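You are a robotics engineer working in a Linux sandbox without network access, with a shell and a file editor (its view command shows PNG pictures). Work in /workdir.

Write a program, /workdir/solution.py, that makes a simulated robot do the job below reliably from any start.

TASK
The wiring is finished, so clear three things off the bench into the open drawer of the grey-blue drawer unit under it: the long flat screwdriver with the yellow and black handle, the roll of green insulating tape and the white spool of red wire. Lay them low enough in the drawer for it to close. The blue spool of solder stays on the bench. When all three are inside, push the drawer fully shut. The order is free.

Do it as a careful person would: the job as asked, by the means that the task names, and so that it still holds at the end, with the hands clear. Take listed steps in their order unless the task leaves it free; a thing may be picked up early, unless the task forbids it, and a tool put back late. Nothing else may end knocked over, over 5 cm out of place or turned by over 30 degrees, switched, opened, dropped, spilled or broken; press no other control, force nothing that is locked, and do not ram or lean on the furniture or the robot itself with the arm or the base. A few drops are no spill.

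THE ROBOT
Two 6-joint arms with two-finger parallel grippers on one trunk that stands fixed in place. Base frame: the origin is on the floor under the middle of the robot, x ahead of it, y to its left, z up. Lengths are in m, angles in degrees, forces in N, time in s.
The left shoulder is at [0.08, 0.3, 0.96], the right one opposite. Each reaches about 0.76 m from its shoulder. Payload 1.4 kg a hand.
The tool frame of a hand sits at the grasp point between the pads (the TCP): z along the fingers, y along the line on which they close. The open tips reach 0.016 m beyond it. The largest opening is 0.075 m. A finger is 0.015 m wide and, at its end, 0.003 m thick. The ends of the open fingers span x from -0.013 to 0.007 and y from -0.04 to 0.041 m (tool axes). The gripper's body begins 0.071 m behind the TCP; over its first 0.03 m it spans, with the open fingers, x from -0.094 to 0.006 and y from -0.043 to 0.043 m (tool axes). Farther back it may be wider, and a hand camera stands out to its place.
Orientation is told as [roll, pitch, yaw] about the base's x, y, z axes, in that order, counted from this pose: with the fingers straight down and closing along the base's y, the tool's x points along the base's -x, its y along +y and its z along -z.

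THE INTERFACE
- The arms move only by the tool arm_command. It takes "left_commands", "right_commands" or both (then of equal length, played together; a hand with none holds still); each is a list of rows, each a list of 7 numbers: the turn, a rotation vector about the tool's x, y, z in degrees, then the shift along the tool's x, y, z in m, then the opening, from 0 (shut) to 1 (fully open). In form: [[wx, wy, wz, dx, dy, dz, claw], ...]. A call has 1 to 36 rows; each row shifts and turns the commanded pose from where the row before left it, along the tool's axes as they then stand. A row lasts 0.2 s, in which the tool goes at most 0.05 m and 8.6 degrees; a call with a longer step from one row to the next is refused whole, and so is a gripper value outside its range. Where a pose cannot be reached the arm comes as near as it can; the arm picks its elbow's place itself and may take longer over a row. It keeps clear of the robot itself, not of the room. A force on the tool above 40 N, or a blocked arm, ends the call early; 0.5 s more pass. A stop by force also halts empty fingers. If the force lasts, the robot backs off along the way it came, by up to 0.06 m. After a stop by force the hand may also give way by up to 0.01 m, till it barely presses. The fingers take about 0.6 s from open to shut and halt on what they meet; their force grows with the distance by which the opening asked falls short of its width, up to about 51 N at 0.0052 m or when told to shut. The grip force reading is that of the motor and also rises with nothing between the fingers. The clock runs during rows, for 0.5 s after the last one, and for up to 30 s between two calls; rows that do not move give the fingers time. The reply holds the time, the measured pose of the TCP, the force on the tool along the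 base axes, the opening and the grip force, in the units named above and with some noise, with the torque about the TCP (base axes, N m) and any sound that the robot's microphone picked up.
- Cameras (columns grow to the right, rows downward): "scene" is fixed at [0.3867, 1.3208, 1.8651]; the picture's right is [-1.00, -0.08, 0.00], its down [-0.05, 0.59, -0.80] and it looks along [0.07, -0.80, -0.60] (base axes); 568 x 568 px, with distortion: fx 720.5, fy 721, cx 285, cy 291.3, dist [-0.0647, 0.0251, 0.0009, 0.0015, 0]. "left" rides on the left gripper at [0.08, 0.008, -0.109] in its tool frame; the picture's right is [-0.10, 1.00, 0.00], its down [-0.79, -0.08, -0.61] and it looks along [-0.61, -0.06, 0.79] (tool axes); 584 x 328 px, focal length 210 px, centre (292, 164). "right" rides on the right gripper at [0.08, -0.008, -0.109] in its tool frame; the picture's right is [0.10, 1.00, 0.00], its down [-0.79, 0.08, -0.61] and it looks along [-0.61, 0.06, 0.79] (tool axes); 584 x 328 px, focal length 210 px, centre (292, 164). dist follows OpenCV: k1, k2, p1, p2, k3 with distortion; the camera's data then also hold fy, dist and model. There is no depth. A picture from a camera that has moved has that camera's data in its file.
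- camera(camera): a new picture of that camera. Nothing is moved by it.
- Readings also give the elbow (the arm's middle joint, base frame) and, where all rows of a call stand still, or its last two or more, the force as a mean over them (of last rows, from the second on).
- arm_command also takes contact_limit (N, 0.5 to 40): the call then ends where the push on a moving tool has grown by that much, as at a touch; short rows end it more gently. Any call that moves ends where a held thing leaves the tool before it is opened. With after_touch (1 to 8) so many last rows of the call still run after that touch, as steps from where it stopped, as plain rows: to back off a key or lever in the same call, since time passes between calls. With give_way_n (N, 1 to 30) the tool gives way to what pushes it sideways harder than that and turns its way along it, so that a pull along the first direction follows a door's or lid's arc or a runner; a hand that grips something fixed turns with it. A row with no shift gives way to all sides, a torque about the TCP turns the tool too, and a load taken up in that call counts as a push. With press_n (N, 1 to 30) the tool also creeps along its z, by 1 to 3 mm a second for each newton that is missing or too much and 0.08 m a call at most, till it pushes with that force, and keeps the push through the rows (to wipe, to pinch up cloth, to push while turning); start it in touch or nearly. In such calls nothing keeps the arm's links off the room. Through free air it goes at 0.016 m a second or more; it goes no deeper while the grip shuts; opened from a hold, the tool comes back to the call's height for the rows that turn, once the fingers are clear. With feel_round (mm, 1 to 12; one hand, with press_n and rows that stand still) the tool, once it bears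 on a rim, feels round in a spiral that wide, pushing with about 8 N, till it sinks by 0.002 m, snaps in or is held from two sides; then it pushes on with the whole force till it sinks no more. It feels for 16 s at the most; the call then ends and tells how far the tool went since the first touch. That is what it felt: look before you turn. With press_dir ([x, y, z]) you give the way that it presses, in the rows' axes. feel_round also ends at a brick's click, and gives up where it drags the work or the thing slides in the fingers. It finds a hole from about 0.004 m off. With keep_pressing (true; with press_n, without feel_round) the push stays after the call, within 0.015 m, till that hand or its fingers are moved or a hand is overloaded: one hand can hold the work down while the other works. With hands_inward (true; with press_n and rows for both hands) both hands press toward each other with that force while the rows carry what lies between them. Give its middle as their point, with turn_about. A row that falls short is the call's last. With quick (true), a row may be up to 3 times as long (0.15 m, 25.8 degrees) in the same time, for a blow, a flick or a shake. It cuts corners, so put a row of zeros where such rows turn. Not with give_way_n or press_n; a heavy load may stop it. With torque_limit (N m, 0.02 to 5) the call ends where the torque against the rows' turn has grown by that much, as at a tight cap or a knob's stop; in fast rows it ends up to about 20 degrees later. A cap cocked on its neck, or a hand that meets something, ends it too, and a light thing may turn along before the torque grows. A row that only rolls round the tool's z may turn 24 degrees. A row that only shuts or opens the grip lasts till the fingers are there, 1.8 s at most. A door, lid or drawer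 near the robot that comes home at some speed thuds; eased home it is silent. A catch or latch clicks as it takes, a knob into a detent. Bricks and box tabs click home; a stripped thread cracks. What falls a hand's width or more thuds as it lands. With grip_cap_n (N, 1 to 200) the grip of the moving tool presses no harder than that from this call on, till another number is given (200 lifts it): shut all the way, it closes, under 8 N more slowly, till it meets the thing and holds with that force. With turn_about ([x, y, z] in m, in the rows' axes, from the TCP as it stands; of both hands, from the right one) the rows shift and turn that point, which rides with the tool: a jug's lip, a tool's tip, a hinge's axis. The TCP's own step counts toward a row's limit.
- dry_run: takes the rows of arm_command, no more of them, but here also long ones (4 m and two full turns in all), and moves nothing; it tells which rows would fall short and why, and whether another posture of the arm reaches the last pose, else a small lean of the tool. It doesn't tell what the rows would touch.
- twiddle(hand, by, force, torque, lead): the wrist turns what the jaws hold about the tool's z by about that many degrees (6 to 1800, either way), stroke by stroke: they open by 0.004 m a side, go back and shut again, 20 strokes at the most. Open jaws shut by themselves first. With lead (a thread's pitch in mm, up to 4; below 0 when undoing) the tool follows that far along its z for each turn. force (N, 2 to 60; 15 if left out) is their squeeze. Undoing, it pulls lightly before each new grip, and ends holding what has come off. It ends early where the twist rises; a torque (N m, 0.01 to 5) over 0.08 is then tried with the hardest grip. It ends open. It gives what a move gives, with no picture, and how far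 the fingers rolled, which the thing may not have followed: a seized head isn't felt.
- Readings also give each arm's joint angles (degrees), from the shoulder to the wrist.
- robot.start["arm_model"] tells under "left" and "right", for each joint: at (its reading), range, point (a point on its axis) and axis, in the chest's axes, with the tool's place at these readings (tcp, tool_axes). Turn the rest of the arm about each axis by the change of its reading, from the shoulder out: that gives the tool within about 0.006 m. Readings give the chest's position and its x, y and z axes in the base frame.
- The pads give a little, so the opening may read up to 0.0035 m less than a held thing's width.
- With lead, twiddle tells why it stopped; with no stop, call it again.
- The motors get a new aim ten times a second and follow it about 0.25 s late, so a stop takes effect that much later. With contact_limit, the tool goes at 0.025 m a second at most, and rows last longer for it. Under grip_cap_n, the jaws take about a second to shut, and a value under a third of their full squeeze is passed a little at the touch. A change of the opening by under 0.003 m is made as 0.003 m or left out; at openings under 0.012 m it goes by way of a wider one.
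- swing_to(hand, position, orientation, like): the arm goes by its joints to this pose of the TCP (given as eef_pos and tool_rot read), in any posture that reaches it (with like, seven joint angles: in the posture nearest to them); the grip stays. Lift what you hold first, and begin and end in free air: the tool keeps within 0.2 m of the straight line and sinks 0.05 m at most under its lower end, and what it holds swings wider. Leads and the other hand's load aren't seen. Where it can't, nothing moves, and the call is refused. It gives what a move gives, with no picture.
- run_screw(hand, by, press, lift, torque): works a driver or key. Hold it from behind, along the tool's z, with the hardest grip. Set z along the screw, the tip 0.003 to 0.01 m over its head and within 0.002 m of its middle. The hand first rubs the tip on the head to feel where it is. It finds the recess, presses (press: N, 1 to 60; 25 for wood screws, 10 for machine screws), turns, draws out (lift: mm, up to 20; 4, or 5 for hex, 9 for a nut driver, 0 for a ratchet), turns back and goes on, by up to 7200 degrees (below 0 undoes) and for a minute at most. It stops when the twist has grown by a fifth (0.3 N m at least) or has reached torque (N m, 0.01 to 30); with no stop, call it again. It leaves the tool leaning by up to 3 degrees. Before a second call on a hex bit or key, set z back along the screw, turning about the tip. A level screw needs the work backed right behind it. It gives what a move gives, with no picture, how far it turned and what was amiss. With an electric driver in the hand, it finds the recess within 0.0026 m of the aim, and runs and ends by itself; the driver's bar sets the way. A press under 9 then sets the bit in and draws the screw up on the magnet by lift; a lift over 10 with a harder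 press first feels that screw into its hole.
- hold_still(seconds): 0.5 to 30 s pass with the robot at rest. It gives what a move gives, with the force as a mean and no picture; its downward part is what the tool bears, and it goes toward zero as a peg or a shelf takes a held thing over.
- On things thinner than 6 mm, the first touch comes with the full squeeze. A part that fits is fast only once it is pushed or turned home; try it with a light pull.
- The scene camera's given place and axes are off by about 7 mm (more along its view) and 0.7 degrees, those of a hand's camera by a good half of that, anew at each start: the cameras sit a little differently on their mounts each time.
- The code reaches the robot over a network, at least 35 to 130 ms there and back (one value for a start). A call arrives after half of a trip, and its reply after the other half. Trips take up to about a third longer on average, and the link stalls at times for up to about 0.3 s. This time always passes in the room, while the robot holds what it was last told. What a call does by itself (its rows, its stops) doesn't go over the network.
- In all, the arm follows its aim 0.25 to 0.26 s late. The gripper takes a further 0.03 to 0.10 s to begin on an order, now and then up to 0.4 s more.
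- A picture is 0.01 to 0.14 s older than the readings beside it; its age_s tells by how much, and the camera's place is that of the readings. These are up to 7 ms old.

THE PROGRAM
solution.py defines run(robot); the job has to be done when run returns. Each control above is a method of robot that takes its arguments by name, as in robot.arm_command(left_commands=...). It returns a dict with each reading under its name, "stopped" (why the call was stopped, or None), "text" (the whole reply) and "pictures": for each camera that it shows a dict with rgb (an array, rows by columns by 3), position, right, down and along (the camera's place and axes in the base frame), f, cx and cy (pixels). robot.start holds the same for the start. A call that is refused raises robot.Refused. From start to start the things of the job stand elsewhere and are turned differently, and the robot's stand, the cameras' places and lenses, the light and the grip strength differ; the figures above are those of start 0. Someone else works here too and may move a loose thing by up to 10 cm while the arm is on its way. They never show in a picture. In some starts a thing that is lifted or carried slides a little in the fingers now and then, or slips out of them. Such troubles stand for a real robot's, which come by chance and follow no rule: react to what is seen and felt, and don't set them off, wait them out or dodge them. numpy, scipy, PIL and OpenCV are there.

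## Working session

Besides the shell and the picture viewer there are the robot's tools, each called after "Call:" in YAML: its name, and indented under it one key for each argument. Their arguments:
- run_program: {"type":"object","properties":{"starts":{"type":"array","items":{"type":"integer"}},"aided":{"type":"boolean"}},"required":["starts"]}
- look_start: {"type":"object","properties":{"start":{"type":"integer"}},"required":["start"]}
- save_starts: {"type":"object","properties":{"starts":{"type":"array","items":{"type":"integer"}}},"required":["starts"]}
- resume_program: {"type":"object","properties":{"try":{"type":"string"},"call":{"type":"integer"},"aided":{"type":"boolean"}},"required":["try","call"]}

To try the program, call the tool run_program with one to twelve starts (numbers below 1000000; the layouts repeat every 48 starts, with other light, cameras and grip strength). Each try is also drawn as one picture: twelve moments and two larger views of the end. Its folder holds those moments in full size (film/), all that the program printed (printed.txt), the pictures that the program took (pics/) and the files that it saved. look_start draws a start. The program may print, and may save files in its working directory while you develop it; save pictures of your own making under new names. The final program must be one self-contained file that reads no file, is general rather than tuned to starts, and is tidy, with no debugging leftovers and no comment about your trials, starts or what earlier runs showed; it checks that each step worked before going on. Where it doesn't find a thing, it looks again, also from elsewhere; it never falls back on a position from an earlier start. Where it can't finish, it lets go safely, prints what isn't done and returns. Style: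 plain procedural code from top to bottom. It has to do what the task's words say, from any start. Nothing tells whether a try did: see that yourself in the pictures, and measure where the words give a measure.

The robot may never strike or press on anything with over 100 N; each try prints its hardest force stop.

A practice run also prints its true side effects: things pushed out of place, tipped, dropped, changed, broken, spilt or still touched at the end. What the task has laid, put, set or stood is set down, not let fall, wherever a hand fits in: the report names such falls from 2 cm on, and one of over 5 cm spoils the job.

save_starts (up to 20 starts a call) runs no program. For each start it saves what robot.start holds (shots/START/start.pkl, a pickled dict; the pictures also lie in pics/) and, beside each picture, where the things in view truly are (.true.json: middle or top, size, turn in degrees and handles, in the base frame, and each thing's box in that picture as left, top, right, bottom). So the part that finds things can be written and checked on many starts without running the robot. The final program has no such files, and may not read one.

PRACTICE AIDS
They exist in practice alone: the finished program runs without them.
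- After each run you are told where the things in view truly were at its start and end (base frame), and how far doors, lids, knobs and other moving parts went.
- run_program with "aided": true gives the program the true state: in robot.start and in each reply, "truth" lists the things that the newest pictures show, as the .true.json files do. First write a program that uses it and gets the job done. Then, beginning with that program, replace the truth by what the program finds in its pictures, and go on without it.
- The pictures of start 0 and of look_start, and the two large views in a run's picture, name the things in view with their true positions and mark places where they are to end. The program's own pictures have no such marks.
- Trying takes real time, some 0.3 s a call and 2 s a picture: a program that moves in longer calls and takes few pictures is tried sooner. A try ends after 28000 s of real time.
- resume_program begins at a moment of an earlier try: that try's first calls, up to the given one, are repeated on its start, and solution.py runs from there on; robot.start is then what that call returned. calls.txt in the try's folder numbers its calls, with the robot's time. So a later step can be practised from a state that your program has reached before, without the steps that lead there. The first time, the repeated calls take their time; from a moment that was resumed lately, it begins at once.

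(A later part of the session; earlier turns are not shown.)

```bash
cd /workdir && cat head.py vis.py
```

```text
"""Clears the screwdriver, the tape and the spool of wire into the open drawer and pushes the drawer shut."""
import itertools

import cv2
import numpy as np
from scipy.spatial.transform import Rotation as Rot

SIDE = {'left': 1, 'right': -1}
UPPER, FORE, LINK5, HAND, OFFSET = 0.264, 0.2523, 0.0738, 0.1665, 0.0435
CAMERA = np.array([.08, 0, -.109])
DOWN, UP = np.diag([-1., 1, -1]), np.array([0, 0, 1.])


def base(hand):
    return np.array([.06, .3 * SIDE[hand], .96])


BENCH_Z, FLOOR_Z, TRAVEL = 0.85, 0.503, 0.25
COLOURS = dict(ground=(95, 95, 92), wood=(225, 190, 158), blue=(68, 82, 100), pale=(155, 155, 158),
               green=(60, 140, 65), card=(205, 180, 145), red=(90, 28, 28), white=(210, 210, 210),
               yellow=(232, 202, 75), black=(58, 58, 60), steel=(125, 120, 120))
UNDER = [((.290, -.211, .05), (.75, .211, .575), 'blue')]
DRAWER = [((.070, -.1655, .495), (.476, .1655, .503), 'pale'),
          ((.057, -.178, .495), (.476, -.1655, .546), 'pale'),
          ((.057, .1655, .495), (.476, .178, .546), 'pale'),
          ((.057, -.178, .495), (.070, .178, .546), 'pale'),
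          ((.0405, -.206, .469), (.057, .206, .572), 'blue')]
OVER = [((.288, -.211, .575), (.75, .211, .695), 'blue'),
        ((.245, -.331, .829), (.92, 1.20, .850), 'wood')]


def turn(yaw):
    return Rot.from_rotvec(np.multiply.outer(yaw, UP), degrees=True).as_matrix()


def box_points(low, high):
    corners = np.array(list(itertools.product(*zip(low, high))))
    return np.vstack([np.linspace(a, b, 40) for a, b in itertools.combinations(corners, 2) if (a != b).sum() == 1])


def rings(*profile):
    a = np.linspace(0, 2 * np.pi, 48, endpoint=False)
    return np.vstack([np.c_[r * np.cos(a), r * np.sin(a), z + 0 * a] for z, r in profile])


def lying(*profile):
    return rings(*profile)[:, [2, 0, 1]] @ Rot.from_euler('y', -1.5, degrees=True).as_matrix() + [0, 0, .0165]


SHAPES = {
    'tape': [(rings((0, .031), (.0195, .031)), 'green'), (rings((.0195, .0215)), 'card')],
    'spool': [(rings((0, .0305), (.002, .0305)), 'white'), (rings((.002, .024), (.026, .024)), 'red'),
              (rings((.026, .0305), (.028, .0305)), 'white'), (rings((.028, .008)), 'steel')],
    'screwdriver': [(lying((-.043, .008), (-.041, .0146), (-.029, .0163)), 'yellow'),
                    (lying((-.029, .0163), (.009, .016), (.035, .0123)), 'black'),
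                    (lying((.035, .0123), (.055, .0136), (.060, .009)), 'yellow'),
                    (lying((.060, .0032), (.151, .0032)), 'steel'), (lying((.151, .0035), (.167, .003)), 'black')]}
FURNITURE = [(box_points(low, high), colour) for low, high, colour in UNDER + DRAWER + OVER]


def tones(rgb):
    """Lightness (played down), red against green and green against blue, all on a log scale."""
    return np.log(np.asarray(rgb, np.float32) + 25) @ np.float32([[.1, 1, 0], [.1, -1, 1], [.1, 0, -1]])


def prepare(picture, pivot=None):
    rgb = cv2.convertScaleAbs(picture['rgb'], alpha=np.clip(190 / (np.percentile(picture['rgb'], 97) + 1), 1, 3))
    f, centre = np.array([picture['f'], picture.get('fy', picture['f'])]), np.array([picture['cx'], picture['cy']])
    if 'dist' in picture:
        rgb = cv2.undistort(rgb, np.array([[f[0], 0, centre[0]], [0, f[1], centre[1]], [0, 0, 1]]), np.array(picture['dist']))
    position = np.array(picture['position'])
    return dict(rgb=rgb, tones=cv2.GaussianBlur(tones(rgb), (0, 0), .7), f=f, centre=centre, position=position,
                axes=np.array([picture['right'], picture['down'], picture['along']]),
                pivot=position if pivot is None else pivot, hidden=np.zeros(rgb.shape[:2], np.uint8))


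def project(view, points):
    local = (points - view['position']) @ view['axes'].T
    return view['centre'] + view['f'] * local[..., :2] / np.maximum(local[..., 2:], 1e-3), local[..., 2]


def on_plane(view, pixels, z):
    ray = np.insert((pixels - view['centre']) / view['f'], 2, 1, 1) @ view['axes']
    return view['position'] + ray * (z - view['position'][2]) / np.minimum(ray[:, 2:], -1e-3)


def sample(image, pixels):
    pixels = np.float32(pixels)
    return cv2.remap(image, pixels[..., 0], pixels[..., 1], cv2.INTER_LINEAR, borderMode=cv2.BORDER_REPLICATE)


def placed(view, points, state):
    """Model points as the camera's data make them appear. state: x, y, z, yaw and the camera's own tip about x and y."""
    tip = Rot.from_rotvec([state[4], state[5], 0], degrees=True).as_matrix()
    return (points @ turn(state[3]).T + state[:3] - view['pivot']) @ tip + view['pivot']


def outline(view, parts, state, ground):
    """Visible points on the outlines of convex parts, each with its outward normal and the change of tone across it."""
    height, width = view['hidden'].shape
    labels, pieces = np.zeros((height, width), np.uint8), []
    for label, (points, _) in enumerate(parts, 1):
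        pixels, depth = project(view, placed(view, points, state))
        points, pixels, depth = points[depth > .04], pixels[depth > .04], depth[depth > .04]
        if len(points) < 3:
            continue
        hull = cv2.convexHull(np.float32(pixels), returnPoints=False)[:, 0]
        cv2.fillConvexPoly(labels, np.int32(pixels[hull] * 8), label, shift=3)
        following = np.roll(hull, -1)
        side = pixels[following] - pixels[hull]
        length = np.linalg.norm(side, axis=1) + 1e-9
        spot = np.interp(np.arange(.5, length.sum() - .5, np.clip(length.sum() / 60, 2, 8)), np.r_[0, length.cumsum()], np.arange(len(hull) + 1))
        k, share = spot.astype(int), spot[:, None] % 1
        near, far = (1 - share) / depth[hull[k], None], share / depth[following[k], None]
        pieces.append(np.c_[(points[hull[k]] * near + points[following[k]] * far) / (near + far),
                            pixels[hull[k]] + share * side[k], side[k, ::-1] * [1, -1] / length[k, None], label + 0 * k])
    rows = np.vstack(pieces + [np.zeros((0, 8))])
    rows = rows[((rows[:, 3:5] > 3) & (rows[:, 3:5] < [width - 4, height - 4])).all(1)]
    inner, outer = (tuple(np.int32(rows[:, 3:5] + way * rows[:, 5:7] + .5).T[::-1]) for way in (-1, 2))
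    palette = tones([COLOURS[ground]] + [COLOURS[colour] for _, colour in parts])
    change = palette[labels[inner]] - palette[labels[outer]]
    keep = (labels[inner] == rows[:, 7]) & (labels[outer] < rows[:, 7]) & change.any(1) & (view['hidden'][outer] == 0)
    return rows[keep, :3], rows[keep, 5:7], change[keep]


def edges(view, pixels, normals, change, reach):
    """How far along each normal the expected change of tone lies, and how clear it is (0 to 1)."""
    steps = np.arange(-reach - 1, reach + 1.1, .5)
    line = pixels[:, None] + steps[:, None] * normals[:, None]
    profile = np.einsum('nkc,nc->nk', sample(view['tones'], line), change / (change ** 2).sum(1, keepdims=True))
    fall = np.maximum(profile[:, :-4] - profile[:, 4:], 0) * (sample(view['hidden'], line[:, 2:-2]) == 0)
    steps = steps[2:-2]
    best = (fall * np.exp(-.5 * (steps / reach) ** 2)).argmax(1)
    weight = fall ** 4 * (abs(steps - steps[best, None]) <= 1) + 1e-12 * (steps == 0)
    return (weight * steps).sum(1) / weight.sum(1), np.minimum(fall[np.arange(len(best)), best] / .35, 1)


def fit(view, parts, guess, spread, ground, reaches=(8, 5, 3, 2)):
    """Moves a model until its outlines lie on the picture's edges. Gives its state and the share of outline found."""
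    state, guess, found = np.array(guess, float), np.array(guess, float), 0
    for reach in reaches:
        points, normals, change = outline(view, parts, state, ground)
        if len(points) < 12:
            return state, 0, 0
        pixels = project(view, placed(view, points, state))[0]
        shift, clear = edges(view, pixels, normals, change, reach)
        for _ in range(4):
            now = project(view, placed(view, points, state))[0]
            miss = ((now - pixels) * normals).sum(1) - shift
            slope = np.stack([((project(view, placed(view, points, state + step))[0] - now) * normals).sum(1) * 100
                              for step in np.diag(spread) / 100], 1)
            weight = clear ** 2 / (1 + (miss / (.3 * reach)) ** 2) * min(1, 60 / len(points))
            state -= spread * np.linalg.solve(slope.T @ (slope * weight[:, None]) + np.eye(6),
                                              slope.T @ (miss * weight) + (state - guess) / spread)
        found = np.mean(clear * (abs(miss) < .6 * reach))
    return state, found, len(points)


def finger(width, side, sections):
    return np.array([[x, side * (width / 2 + y), z] for z, back, *faces in sections for x in (back, .007) for y in faces])


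FINGER = [(.016, -.006, .0007, .0027), (-.012, -.029, .0013, .0085), (-.045, -.07, .002, .027), (-.066, -.09, .002, .028)]


def hand_view(picture, p, R, width, mount):
    view = prepare(picture, p)
    view['position'] = view['position'] - R @ mount
    for points in [finger(width, side, FINGER) for side in (1, -1)] + [box_points((-.094, -.045, -.085), (.007, .045, -.064))]:
        cv2.fillConvexPoly(view['hidden'], cv2.convexHull(np.int32(project(view, points @ R.T + p)[0])), 1)
    view['hidden'] = cv2.dilate(view['hidden'], np.ones((7, 7)))
    return view


def finger_offset(picture, p, R, width):
    tips = [(finger(width, side, FINGER[:2]) @ R.T, 'black') for side in (1, -1)]
    state, found, _ = fit(prepare(picture), tips, [*p, 0, 0, 0], np.array([.003, .003, .003, 0.001, 0.001, 0.001]), 'wood', (12, 8, 5, 3, 2))
    return R.T @ (state[:3] - p), found


def rough_furniture(views):
    """The likeliest state of the furniture in each of 14 lanes, from bright bench and drawer beside darker ground."""
    pairs = [[(.28, y, BENCH_Z), (.19, y, BENCH_Z)] for y in (-.29, -.22, .25, .35, .45)]
    pairs += [[(x, -.295, BENCH_Z), (x, -.385, BENCH_Z)] for x in (.28, .36, .44, .52)]
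    pairs += [[(.28, y, BENCH_Z), (.29, y, .67)] for y in (-.14, 0, .14)]
    pairs += [[(.12, y, .53), (.0, y, .53)] for y in (-.12, .12)]
    pairs += [[(x, .13 * side, .53), (x, .23 * side, .53)] for x in (.11, .18) for side in (1, -1)]
    shifts = grid(np.arange(-.42, .41, .02), np.arange(.05, .55, .02), [0])[:, [1, 0, 2]]
    yaws = np.arange(-69, 70, 3)
    scores = np.zeros((len(shifts), len(yaws)))
    for view, (k, yaw) in itertools.product(views, enumerate(yaws)):
        pixels, depth = project(view, shifts[:, None] + np.reshape(pairs, (-1, 3)) @ turn(yaw).T)
        seen = (depth > .05) & (pixels > 0).all(2) & (pixels < view['hidden'].shape[::-1]).all(2) & (sample(view['hidden'], pixels) == 0)
        tone = sample(view['tones'], pixels) @ [3, 1, 1]
        scores[:, k] += ((np.clip(tone[:, ::2] - tone[:, 1::2], -1, .7) - .25) * seen[:, ::2] * seen[:, 1::2]).sum(1)
    states = np.stack(np.broadcast_arrays(*shifts.T[..., None], yaws, 0, 0), -1).reshape(14, -1, 6)
    return states[np.arange(14), scores.reshape(14, -1).argmax(1)]


def fit_furniture(view, guess, parts=FURNITURE):
    fixed = view['pivot'] is view['position']
    spread = np.array([.03, .03, .007, 2, .7, .7] if fixed else [.03, .03, .008, 4, 3, 3])
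    return fit(view, parts, guess, spread, 'ground', (20, 14, 10, 7, 5, 3, 2))


HUES = {'tape': (105, 150, .35), 'spool': (-14, 11, .42), 'screwdriver': (42, 68, .38)}


def patches(view, name):
    """Middles (pixels) and areas of the patches that have the thing's telling colour."""
    hue, saturation, value = cv2.split(cv2.cvtColor(np.float32(cv2.GaussianBlur(view['rgb'], (0, 0), .7)), cv2.COLOR_RGB2HSV))
    low, high, least = HUES[name]
    mask = ((hue - low) % 360 < high - low) & (saturation > least) & (saturation * value > 22)
    _, _, stats, middles = cv2.connectedComponentsWithStats(np.uint8(mask))
    order = [k for k in np.argsort(-stats[:, 4]) if k > 0 and stats[k, 4] >= 3]
    return middles[order], stats[order, 4]


def locate(view, name, bench, level, before=None):
    """The state of a thing that lies on the bench or in the drawer (as level says), and how well it matches."""
    middles, areas = patches(view, name)
    spots = on_plane(view, middles, level + .014)
    x, y, _ = ((spots - bench[:3]) @ turn(bench[3])).T
    there = (x > .17) & (x < .64) & (y > -.40) & (y < .56) if level == BENCH_Z else (x > 0) & (x < .4) & (abs(y) < .23)
    guesses = [] if before is None else [before]
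    for spot in spots[there & (areas * (project(view, spots)[1] / view['f'][0]) ** 2 > 2e-5)][:6]:
        if name == 'screwdriver':
            yaws = np.arange(0, 360, 6)
            ways = turn(yaws)[:, :, 0]
            grip = project(view, spot + ways[:, None] * np.linspace(.025, .06, 8)[:, None])[0]
            k = (sample(view['tones'], grip)[..., 0] + sample(view['hidden'], grip)).sum(1).argmin()
            for yaw, along in [(yaws[k], -.038), (yaws[k] - 180, .047)] + ([] if before is None else [(before[3], .047)]):
                guesses.append(np.r_[(spot - along * turn(yaw)[:, 0])[:2], level, yaw, 0, 0])
        else:
            away = (spot - view['position'])[:2]
            guesses.append(np.r_[spot[:2] + away / np.linalg.norm(away) * (.018 if name == 'spool' else 0), level, 0, 0, 0])
    fixed = view['pivot'] is view['position']
    spread = np.array([.03, .03, .001, 15, .01, .01] if fixed else [.03, .03, .004 if name == 'screwdriver' else .007, 15, 3, 3])
    best = None, 0
    for guess in guesses:
        guess = np.r_[guess[:2], level, guess[3:]]
        parts = SHAPES[name]
        if name == 'screwdriver' and (view['position'] - guess[:3]) @ turn(guess[3])[:, 0] < 0:
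            parts = parts[::-1]
        scale = view['f'][0] / np.linalg.norm(guess[:3] - view['position'])
        reaches = np.geomspace(np.clip(.012 * scale, 4, 14), np.clip(.0022 * scale, 2, 4), 6).round()
        state, found, count = fit(view, parts, guess, spread, 'wood' if level == BENCH_Z else 'pale', reaches)
        end_for_end = name == 'screwdriver' and before is not None and abs(wrap(state[3] - before[3])) > 135
        found *= min(count / 50, 1) * (.75 if end_for_end else 1)
        if found > best[1]:
            best = state, found
    return best
```

```bash
cd /workdir && cat plan.py plan2.py
```

```text
def axes(pose):
    """Tool axes for poses (x, y, z, heading, bank, tilt). Tilt leans the fingers toward the heading."""
    return Rot.from_euler('ZXY', (pose[..., 3:] * [1, 1, -1]).reshape(-1, 3), degrees=True).as_matrix().reshape(pose.shape[:-1] + (3, 3)) @ DOWN


def wrap(angle):
    return (angle + 180) % 360 - 180


def arm(hand, pose, straightest=34):
    """Room left in the joints (degrees, below 0 when out of reach) and balls (x, y, z, radius) round wrist and forearm."""
    R = axes(pose)
    x, y, z = np.moveaxis(R, -1, 0)
    hub = pose[..., :3] - HAND * z - OFFSET * x
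    span = hub - base(hand)
    out = span * [1, 1, 0] / np.linalg.norm(span[..., :2], axis=-1, keepdims=True)
    pitch = np.arctan2((z * out).sum(-1), -z[..., 2])[..., None]
    motor = out * np.cos(pitch) + UP * np.sin(pitch)
    wrist = hub - LINK5 * (out * np.sin(pitch) - UP * np.cos(pitch))
    r, h = ((wrist - base(hand)) * out).sum(-1) - .02, wrist[..., 2] - base(hand)[2]
    bend = np.arccos(np.clip((r * r + h * h - UPPER ** 2 - FORE ** 2) / (2 * UPPER * FORE), -1, 1))
    lean = np.arctan2(r, h) - np.arctan2(FORE * np.sin(bend), UPPER + FORE * np.cos(bend))
    elbow = base(hand) + (.02 + UPPER * np.sin(lean))[..., None] * out + UPPER * np.cos(lean)[..., None] * UP
    roll = np.arctan2((y * motor).sum(-1), -(x * motor).sum(-1))
    swing = np.arctan2(out[..., 1], out[..., 0])
    bend, lean, pitch, roll, swing = np.degrees([bend, lean, pitch[..., 0], roll, swing])
    room = np.min([bend - straightest, 145 - bend, 110 - lean, 110 - abs(roll), 110 - abs(swing), 82 - abs(166.25 - pitch - lean - bend)], axis=0)
    balls = [hub + .03 * motor, hub + .063 * motor, (hub + wrist) / 2] + [wrist + k * (elbow - wrist) for k in (0, .2, .4, .6, .8, 1)]
    return room, np.insert(np.stack(balls, -2), 3, .042, axis=-1)


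def gripper(width):
    """Balls (x, y, z, radius) in the tool's frame that cover the fingers, the gripper's body and its camera."""
    lines = [((-.0435, 0, -.105, .032), (-.0435, 0, -.17, .032), 3), ((0, 0, -.145, .009), (.06, 0, -.125, .009), 3), ((.087, 0, -.118, .024),) * 2 + (1,)]
    for side in (1, -1):
        tip, root = side * (width / 2 + .002), side * (width / 2 + .023)
        lines += [((.004, tip, .013, .003), (.002, root, -.06, .006), 5), ((-.005, tip, .013, .003), (-.085, root, -.06, .006), 5),
                  ((-.02, root, -.06, .006), (-.06, root, -.06, .006), 2), ((-.012, side * .028, -.085, .018), (-.078, side * .028, -.085, .018), 3)]
    return np.vstack([np.linspace(*line) for line in lines])


def block(origin, yaw, low, high, rounding=0):
    middle = np.add(low, high) / 2
    return np.r_[origin[:3] + turn(yaw) @ middle, yaw, high - middle - [rounding, rounding, 0], rounding]


def thing_blocks(name, state):
    if name == 'screwdriver':
        return [block(state, state[3], (-.044, -.017, 0), (.06, .017, .032), .005), block(state, state[3], (.06, -.004, 0), (.168, .004, .016))]
    return [block(state, 0, (-.031, -.031, 0), (.031, .031, HEIGHT[name]), .031)]


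def lain(name, state):
    """Balls that cover a thing in these states."""
    return carried(state * [1, 1, 1, 1, 0, 0], thing_balls(name) * [-1, 1, -1, 1])


def thing_balls(name):
    if name == 'screwdriver':
        return np.vstack([np.linspace((-.028, 0, .016, .016), (.045, 0, .014, .014), 4), np.linspace((.08, 0, .01, .006), (.164, 0, .022, .022), 5)])
    return np.insert(rings((HEIGHT[name] / 2, .022))[::6], 3, .0095, axis=1)


HEIGHT = {'tape': .019, 'spool': .028, 'screwdriver': .031}
WIDTH = {'tape': .062, 'spool': .061, 'screwdriver': .032}
TOP_HANDLE = ((.244, -.085, .619), (.29, .085, .633))
HANDLE = ((-.006, -.085, .513), (.041, .085, .527))
TRUNK = [((-.075, -.44, .78), (.174, .44, .85)), ((-.09, -.09, 0), (.09, .09, .8))]
BACK_OF_BENCH = ((.56, -.331, .85), (.92, 1.2, .90))


def obstacles(world, but=None, pushed=0):
    """Blocks that the whole hand keeps clear of, and the two tops that the fingertips may touch."""
    bench = world['bench']
    drawer = to_room(world, np.array([pushed, 0, 0]))
    blocks = [block(bench, bench[3], *box[:2]) for box in UNDER + OVER[:1] + [TOP_HANDLE, BACK_OF_BENCH]]
    blocks += [block(drawer, bench[3], *box[:2]) for box in DRAWER[1:] + [HANDLE]]
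    blocks += [part for name, state in world['things'].items() if name != but for part in thing_blocks(name, state)]
    blocks += [block(np.zeros(3), 0, *box) for box in TRUNK]
    return blocks, [block(bench, bench[3], *OVER[1][:2]), block(drawer, bench[3], *DRAWER[0][:2])]


def gap(balls, blocks):
    """Least distance from each set of balls to any of the blocks."""
    x, y, z, radius = np.moveaxis(np.float32(balls), -1, 0)
    least = np.full(x.shape, 1, np.float32)
    for cx, cy, cz, yaw, hx, hy, hz, rounding in np.float32(blocks):
        c, s = np.cos(np.radians(yaw)), np.sin(np.radians(yaw))
        u, v = abs((x - cx) * c + (y - cy) * s) - hx, abs((y - cy) * c - (x - cx) * s) - hy
        flat = np.hypot(np.maximum(u, 0), np.maximum(v, 0)) + np.minimum(np.maximum(u, v), 0) - rounding
        w = abs(z - cz) - hz
        least = np.minimum(least, np.hypot(np.maximum(flat, 0), np.maximum(w, 0)) + np.minimum(np.maximum(flat, w), 0))
    return (least - radius).min(-1)


def carried(pose, balls):
    """Balls that are given in the tool's frame, at these poses."""
    spots = pose[..., None, :3] + balls[..., :3] @ np.swapaxes(axes(pose), -1, -2)
    return np.concatenate([spots, np.broadcast_to(balls[..., 3:], spots.shape[:-1] + (1,))], -1)


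def clearance(hand, pose, width, blocks, tops, straightest=34):
    """Least gap between arm and room at each pose (-1 when out of reach), less an allowance for the hand's unknown lean."""
    room, links = arm(hand, pose, straightest)
    balls = gripper(width)
    lever = np.linalg.norm(balls[:, :3] * [1, 0, 1], axis=1)
    balls[:, 3] += .06 * np.minimum(lever, .15)
    balls = np.concatenate([carried(pose[room > 0], balls[lever.argsort()]), links[room > 0]], -2)
    result = np.full(room.shape, -1.)
    result[room > 0] = np.minimum(gap(balls, blocks), gap(balls[:, (lever < .05).sum():], tops))
    return result


def grid(*values):
    return np.stack(np.meshgrid(*values, indexing='ij'), -1).reshape(-1, len(values)).astype(float)


def holding(state, angles, along):
    """Poses at which the fingers, turned by these angles, stand round a thing, so far along it. At the shaft they reach the bench."""
    pose = np.concatenate([np.broadcast_to(state[..., :3], angles.shape), angles], -1)
    pose[..., :3] += along * turn(state[..., 3])[..., 0] + (.011 if along > SHAFT_START else .019) * UP
    pose[..., :3] -= .006 * np.sin(np.radians(angles[..., 2:])) * turn(angles[..., 0])[..., 0]
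    return pose


def raised(pose, height):
    return pose + [0, 0, height, 0, 0, 0]


def backed(pose, distance):
    return np.concatenate([pose[..., :3] - distance * axes(pose)[..., 2], pose[..., 3:]], -1)


def hovering(grasp):
    return backed(grasp, HOVER) + .02 * UPWARD


def aloft(pose):
    """The pose, raised above the bench if it is lower."""
    return pose + np.maximum(CARRY_Z - pose[..., 2:3], 0) * UPWARD


def bearing(hand, spot):
    """Direction and distance of a spot from a shoulder, seen from above."""
    x, y = np.moveaxis(spot[..., :2] - base(hand)[:2], -1, 0)
    return np.degrees(np.arctan2(y, x)), np.hypot(x, y)


def to_room(world, points):
    return world['bench'][:3] + points @ turn(world['bench'][3]).T


def to_bench(world, points):
    return (points - world['bench'][:3]) @ turn(world['bench'][3])


def line(a, b, count):
    return np.linspace(a, b, count, axis=-2)


OPENING = {'tape': .075, 'spool': .075, 'screwdriver': .056}
CORNERS = {'tape': (.15, .118, FLOOR_Z), 'spool': (.15, -.118, FLOOR_Z)}
GRIP = {'tape': 25, 'spool': 25, 'screwdriver': 35}
CARRY_Z, HOVER, GOOD_PLAN = .925, .08, .021
PRESS_SPOTS = {'tape': [(.027, 0), (0, .026), (0, -.026)], 'spool': [(.012, 0), (0, 0), (-.012, 0), (-.021, 0)]}
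BOWS = [-.6, -.45, -.32, -.22, -.14, -.07, 0, .07, .14, .22, .32, .45]
SHAFT_START, SHAFT_WIDTH = .06, .0064
UPWARD = np.array([0, 0, 1, 0, 0, 0])


def stored(state):
    return state[2] < .7


def grasps(world, hand, name, headings, along):
    """The best way to take a thing for each tilt of the fingers, with a score."""
    state = world['things'][name]
    poses = holding(state, grid(headings, np.arange(-40, 41, 5) if name == 'screwdriver' else [0], np.arange(5, 46, 5)), along)
    blocks, tops = obstacles(world, name)
    clear = clearance(hand, line(backed(poses, HOVER), poses, 3), OPENING[name], blocks, tops).min(1)
    if stored(state):
        ascent = line(hovering(poses), aloft(hovering(poses)), 12)
        load = lain(name, state) + np.insert((ascent - poses[:, None])[..., :3], 3, 0, -1)[..., None, :]
        clear = np.minimum(clear, np.minimum(clearance(hand, ascent, OPENING[name], blocks, tops), gap(load, blocks + tops)).min(1))
    toward = bearing(hand, state)[0]
    score = (np.minimum(clear, .015) + .0004 * np.minimum(arm(hand, poses)[0], 15) - .00003 * abs(wrap(poses[:, 3] - toward))
             - .00001 * poses[:, 4] ** 2 - .001 * np.maximum(abs(poses[:, 4]) - 25, 0) - .0003 * np.maximum(abs(poses[:, 5] - 22) - 10, 0))
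    best = [k[score[k].argmax()] for tilt in np.unique(poses[:, 5]) for k in [np.flatnonzero((poses[:, 5] == tilt) & (clear > .002))] if len(k)]
    return poses[best], score[best]


def way_in(world, place, gate_x):
    """The poses by which a hand comes from above the bench's edge down to a place in the drawer."""
    way = np.repeat(place[..., None, :], 4, -2)
    way[..., :2, :3] += ((gate_x - to_bench(world, place[..., :3])[..., 0])[..., None] * turn(world['bench'][3])[:, 0])[..., None, :]
    way[..., 2] = [CARRY_Z, .615, FLOOR_Z + .06, FLOOR_Z + .019]
    return way


def plan_storing(world, hand, name, sense):
    """The best grasp of a thing with a matching way into the drawer: (score, grasp, way, the thing's state there) or None."""
    long = name == 'screwdriver'
    along = .012 if long else 0
    takes, merits = grasps(world, hand, name, [wrap(world['things'][name][3] + sense)] if long else np.arange(-150, 151, 10), along)
    if not len(takes):
        return None
    blocks, tops = obstacles(world, name)
    kept = [thing_blocks(other, to_room(world, np.array(spot)))[0] for other, spot in CORNERS.items()
            if other != name and not (other in world['things'] and stored(world['things'][other]))]
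    options = grid(np.arange(.12, .225, .015), np.arange(-.12, .121, .02), np.arange(-140, 141, 10),
                   np.arange(-30, 31, 10) if long else [-10, 0, 10], np.arange(0, 46, 5))
    misfit = abs(options[:, 4:] - takes[:, 5])
    pairing = np.where(misfit > (10 if long else 20), -1, merits - (.0008 if long else .0004) * misfit)
    score = pairing.max(1) - (.00005 if long else .0003) * abs(options[:, 3])
    if not long:
        score -= .15 * np.linalg.norm(options[:, :2] - CORNERS[name][:2], axis=1)
    states = np.c_[to_room(world, np.insert(options[:, :2], 2, FLOOR_Z, 1)), options[:, 2] + sense, 0 * options[:, :2]]
    places = holding(states, options[:, 2:], along)
    fits = np.full(len(options), -1.)
    k = np.flatnonzero((score > -.5) & (arm(hand, places)[0] > 0))
    fits[k] = gap(lain(name, states[k]), blocks + kept)
    k = k[fits[k] > .004]
    fits[k] = np.minimum(fits[k] + .004, clearance(hand, places[k], OPENING[name], blocks, tops))
    k = k[np.argsort(-(score + np.minimum(fits, .025))[k])[:120]]
    if not len(k):
        return None
    ways = np.stack([way_in(world, places[k], x) for x in (.09, .12, .15)], 1)
    steps = np.concatenate([line(ways[:, :, 0], ways[:, :, 1], 10), line(ways[:, :, 1], ways[:, :, 2], 4)[:, :, 1:]], 2)
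    load = lain(name, states[k])[:, None, None] + np.insert((steps - places[k, None, None])[..., :3], 3, 0, -1)[..., None, :]
    passing = np.minimum(clearance(hand, steps, OPENING[name], blocks, tops), gap(load, blocks + tops) + .004).min(2)
    clear = np.minimum(fits[k], passing.max(1))
    n = (score[k] + np.minimum(clear, .025)).argmax()
    if clear[n] < .004:
        return None
    return dict(score=score[k[n]] + min(clear[n], .025), clear=clear[n], hand=hand, along=along, width=WIDTH[name], opening=OPENING[name],
                grasp=takes[pairing[k[n]].argmax()], way=ways[n, passing[n].argmax()], state=states[k[n]])


def best_storing(world, name):
    plans = [plan_storing(world, hand, name, sense) for hand in SIDE for sense in ((0, 180) if name == 'screwdriver' else (0,))]
    return max(filter(None, plans), key=lambda plan: plan['score'] + .003 * (plan['hand'] == world['busy']), default=None)


def plan_pull(world, name):
    """A way to slide a far thing nearer with the shut fingertips on its top: hand, first and last pose, or None."""
    state, best = world['things'][name], None
    blocks, tops = obstacles(world, name)
    for hand in SIDE:
        toward, distance = bearing(hand, state)
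        if name == 'screwdriver':
            across = turn(state[3] + np.copysign(90, wrap(toward - state[3])))[:, 0]
            spots = np.array([(.015, .018), (.015, .008), (.04, .008)]) @ [turn(state[3])[:, 0], across]
        else:
            spots = np.array(PRESS_SPOTS[name]) @ turn(toward)[:, :2].T
        options = grid(np.arange(len(spots)), [1, -1], np.arange(30, 76, 3), np.arange(-75, 76, 15), np.arange(.03, .15, .02))
        spot, side, bank, swerve, length = options.T
        first = backed(np.c_[state[:3] + spots[spot.astype(int)] + HEIGHT[name] * UP, toward + 90 * side, -side * bank, 0 * bank], .015)
        shift = -length[:, None] * turn(toward + swerve)[:, :, 0]
        last = first + np.c_[shift, 0 * shift]
        body = lain(name, state) + np.insert(line(shift / 4, shift, 4), 3, 0, -1)[:, :, None]
        clear = np.minimum(clearance(hand, line(first, last, 3), 0, blocks, tops, 12).min(1) + .01, gap(body, blocks).min(1))
        far, ends = bearing(hand, state[:3] + shift)[1], to_bench(world, state[:3] + shift)
        score = (np.minimum(clear, .02) - .4 * np.maximum(far, .57) - .05 * length - .0002 * bank - .003 * spot - .0001 * abs(swerve)
                 + .001 * np.minimum(arm(hand, first)[0], 8) - .00001 * abs(first[:, 3] - world['aim'][hand][3]))
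        score[(clear < .002) | (ends[:, 0] < .30) | (ends[:, 1] < -.27) | (far > distance - .015) | (distance < .575)] = -1
        if name == 'screwdriver':
            score[-shift @ across < .85 * length] = -1
        k = score.argmax()
        if score[k] > (best['score'] if best else -1):
            best = dict(score=score[k], hand=hand, first=first[k], last=last[k])
    return best


def plan_draw(world, name):
    """A way to draw the far screwdriver nearer by its shaft: hand, grasp and shift, or None."""
    state, best = world['things'][name], None
    blocks, tops = obstacles(world, name)
    overhang = max(-np.cos(np.radians(state[3] - world['bench'][3])), 0)
    ends = to_room(world, grid(.32 + .04 * overhang + np.arange(4) * .02, np.arange(-.2, .5, .04), [BENCH_Z]))
    shifts = np.c_[ends - state[:3], 0 * ends]
    body = gap(lain(name, state) + line(shifts / 8, shifts, 8)[:, :, None, :4], blocks).min(1)
    for hand, along, sense in itertools.product(SIDE, (.09, .115, .14), (0, 180)):
        takes, merits = grasps(world, hand, name, [wrap(state[3] + sense)], along)
        if not len(takes) or merits.max() < .005:
            continue
        grasp, far = takes[merits.argmax()], bearing(hand, ends)[1]
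        clear = np.minimum(body, clearance(hand, raised(grasp, .01) + line(0 * shifts, shifts, 6), OPENING[name], blocks, tops).min(1) + .01)
        score = merits.max() + np.minimum(clear, .02) - .4 * np.maximum(far, .58) - .04 * np.linalg.norm(shifts, axis=1) - .05 * along
        score[(clear < .005) | (far > bearing(hand, state)[1] - .02) | (np.linalg.norm(shifts, axis=1) > .25)] = -1
        k = score.argmax()
        if score[k] > (best['score'] if best else -1):
            best = dict(score=score[k], hand=hand, along=along, width=SHAFT_WIDTH, opening=.044, grasp=grasp, shift=shifts[k])
    return best


def plan_push(world, hands):
    """Hand and poses for pushing the drawer's front with the shut fingertips, beside its handle."""
    best, yaw = None, world['bench'][3]
    options = grid([-.14, .14], [-120, -105, -90, -75, 75, 90, 105, 120], [-12, -6, 0, 15, 30, 45], [0, 15, 30], [45, 55, 65], [0, 15, 30])
    y, heading = options[:, :2].T
    first, last = (backed(np.c_[to_room(world, np.c_[.0405 + x + 0 * y, y, .542 + 0 * y]), yaw + heading, -np.sign(heading) * bank, tilt], .016)
                   for x, (bank, tilt) in ((0, options[:, 2:4].T), (TRAVEL, options[:, 4:].T)))
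    start = first - np.r_[.035 * turn(yaw)[:, 0], 0, 0, 0]
    for hand in hands:
        clear = clearance(hand, line(aloft(start), start, 9), 0, *obstacles(world)).min(1)
        for share in np.linspace(0, 1, 5):
            blocks, tops = obstacles(world, pushed=share * TRAVEL)
            clear = np.minimum(clear, clearance(hand, first + share * (last - first), 0, blocks[-2:], blocks + tops) + .015 * (1 - share))
        room = arm(hand, line(first, last, 5))[0].min(1)
        score = np.minimum(clear, .02) + .0007 * np.minimum(room, 15) + .01 * (axes(first) + axes(last))[:, :, 2] @ turn(yaw)[:, 0]
        k = score.argmax()
        if clear[k] > 0 and score[k] > (best['score'] if best else -1):
            best = dict(score=score[k], hand=hand, start=start[k], first=first[k], last=last[k])
    return best


def route(world, hand, goal, load=None):
    """A curved way from the hand's aim to a pose, within reach and clear of the room. A load stays over bench and drawer."""
    start, share = world['aim'][hand], np.linspace(0, 1, 17)[:, None]
    bows = grid(BOWS, BOWS, [0, .06, .14], [-.5, 0, .5])
    middles = (start + goal) / 2 + np.c_[bows[:, :3], bows[:, 3:] * (goal - start)[3:]]
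    paths = (1 - share) ** 2 * start + 2 * share * (1 - share) * middles[:, None] + share ** 2 * goal
    room = arm(hand, paths)[0]
    cost = (np.linalg.norm(np.diff(paths[..., :3], axis=1), axis=2).sum(1) + .02 * abs(bows[:, 3]) + .1 * bows[:, 2]
            + (np.maximum(14 - room, 0) ** 2).mean(1) / 100)
    if load is not None:
        x, y, _ = np.moveaxis(to_bench(world, paths[..., :3]), -1, 0)
        cost += np.mean(~((x > .28) & (y > -.29) | (x > .085) & (abs(y) < .135)), 1)
    k = np.argsort(cost)[:200]
    blocks, tops = obstacles(world)
    clear = np.where(room[k] > 0, clearance(hand, paths[k], .075, blocks + tops, tops), .02)
    if load is not None:
        clear = np.minimum(clear, gap(carried(paths[k], load), blocks + tops))
    return paths[k[np.argmin(cost[k] + (np.maximum(.035 - clear, 0) ** 2).mean(1) * 4000)], 1:]


def plan_look(world, spot):
    """Hand and pose for a slanting look at a spot on the bench or in the drawer, or None."""
    options = grid(np.arange(-120, 121, 15), [0], [10, 25, 40], [.25, .3, .35, .42, .5])
    poses = np.c_[0 * options[:, :3], options[:, :3]]
    poses[:, :3] = spot - np.einsum('nij,nj->ni', axes(poses), CAMERA + options[:, 3:] * [-.26, 0, .97])
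    descents = line(aloft(poses), poses, 5)
    blocks, tops = obstacles(world)
    scores = np.array([np.minimum(clearance(hand, descents, 0, blocks + tops, tops).min(1), .035) for hand in SIDE]) - .03 * options[:, 3]
    which, k = np.unravel_index(scores.argmax(), scores.shape)
    return (list(SIDE)[which], poses[k]) if scores.max() > 0 else None
```

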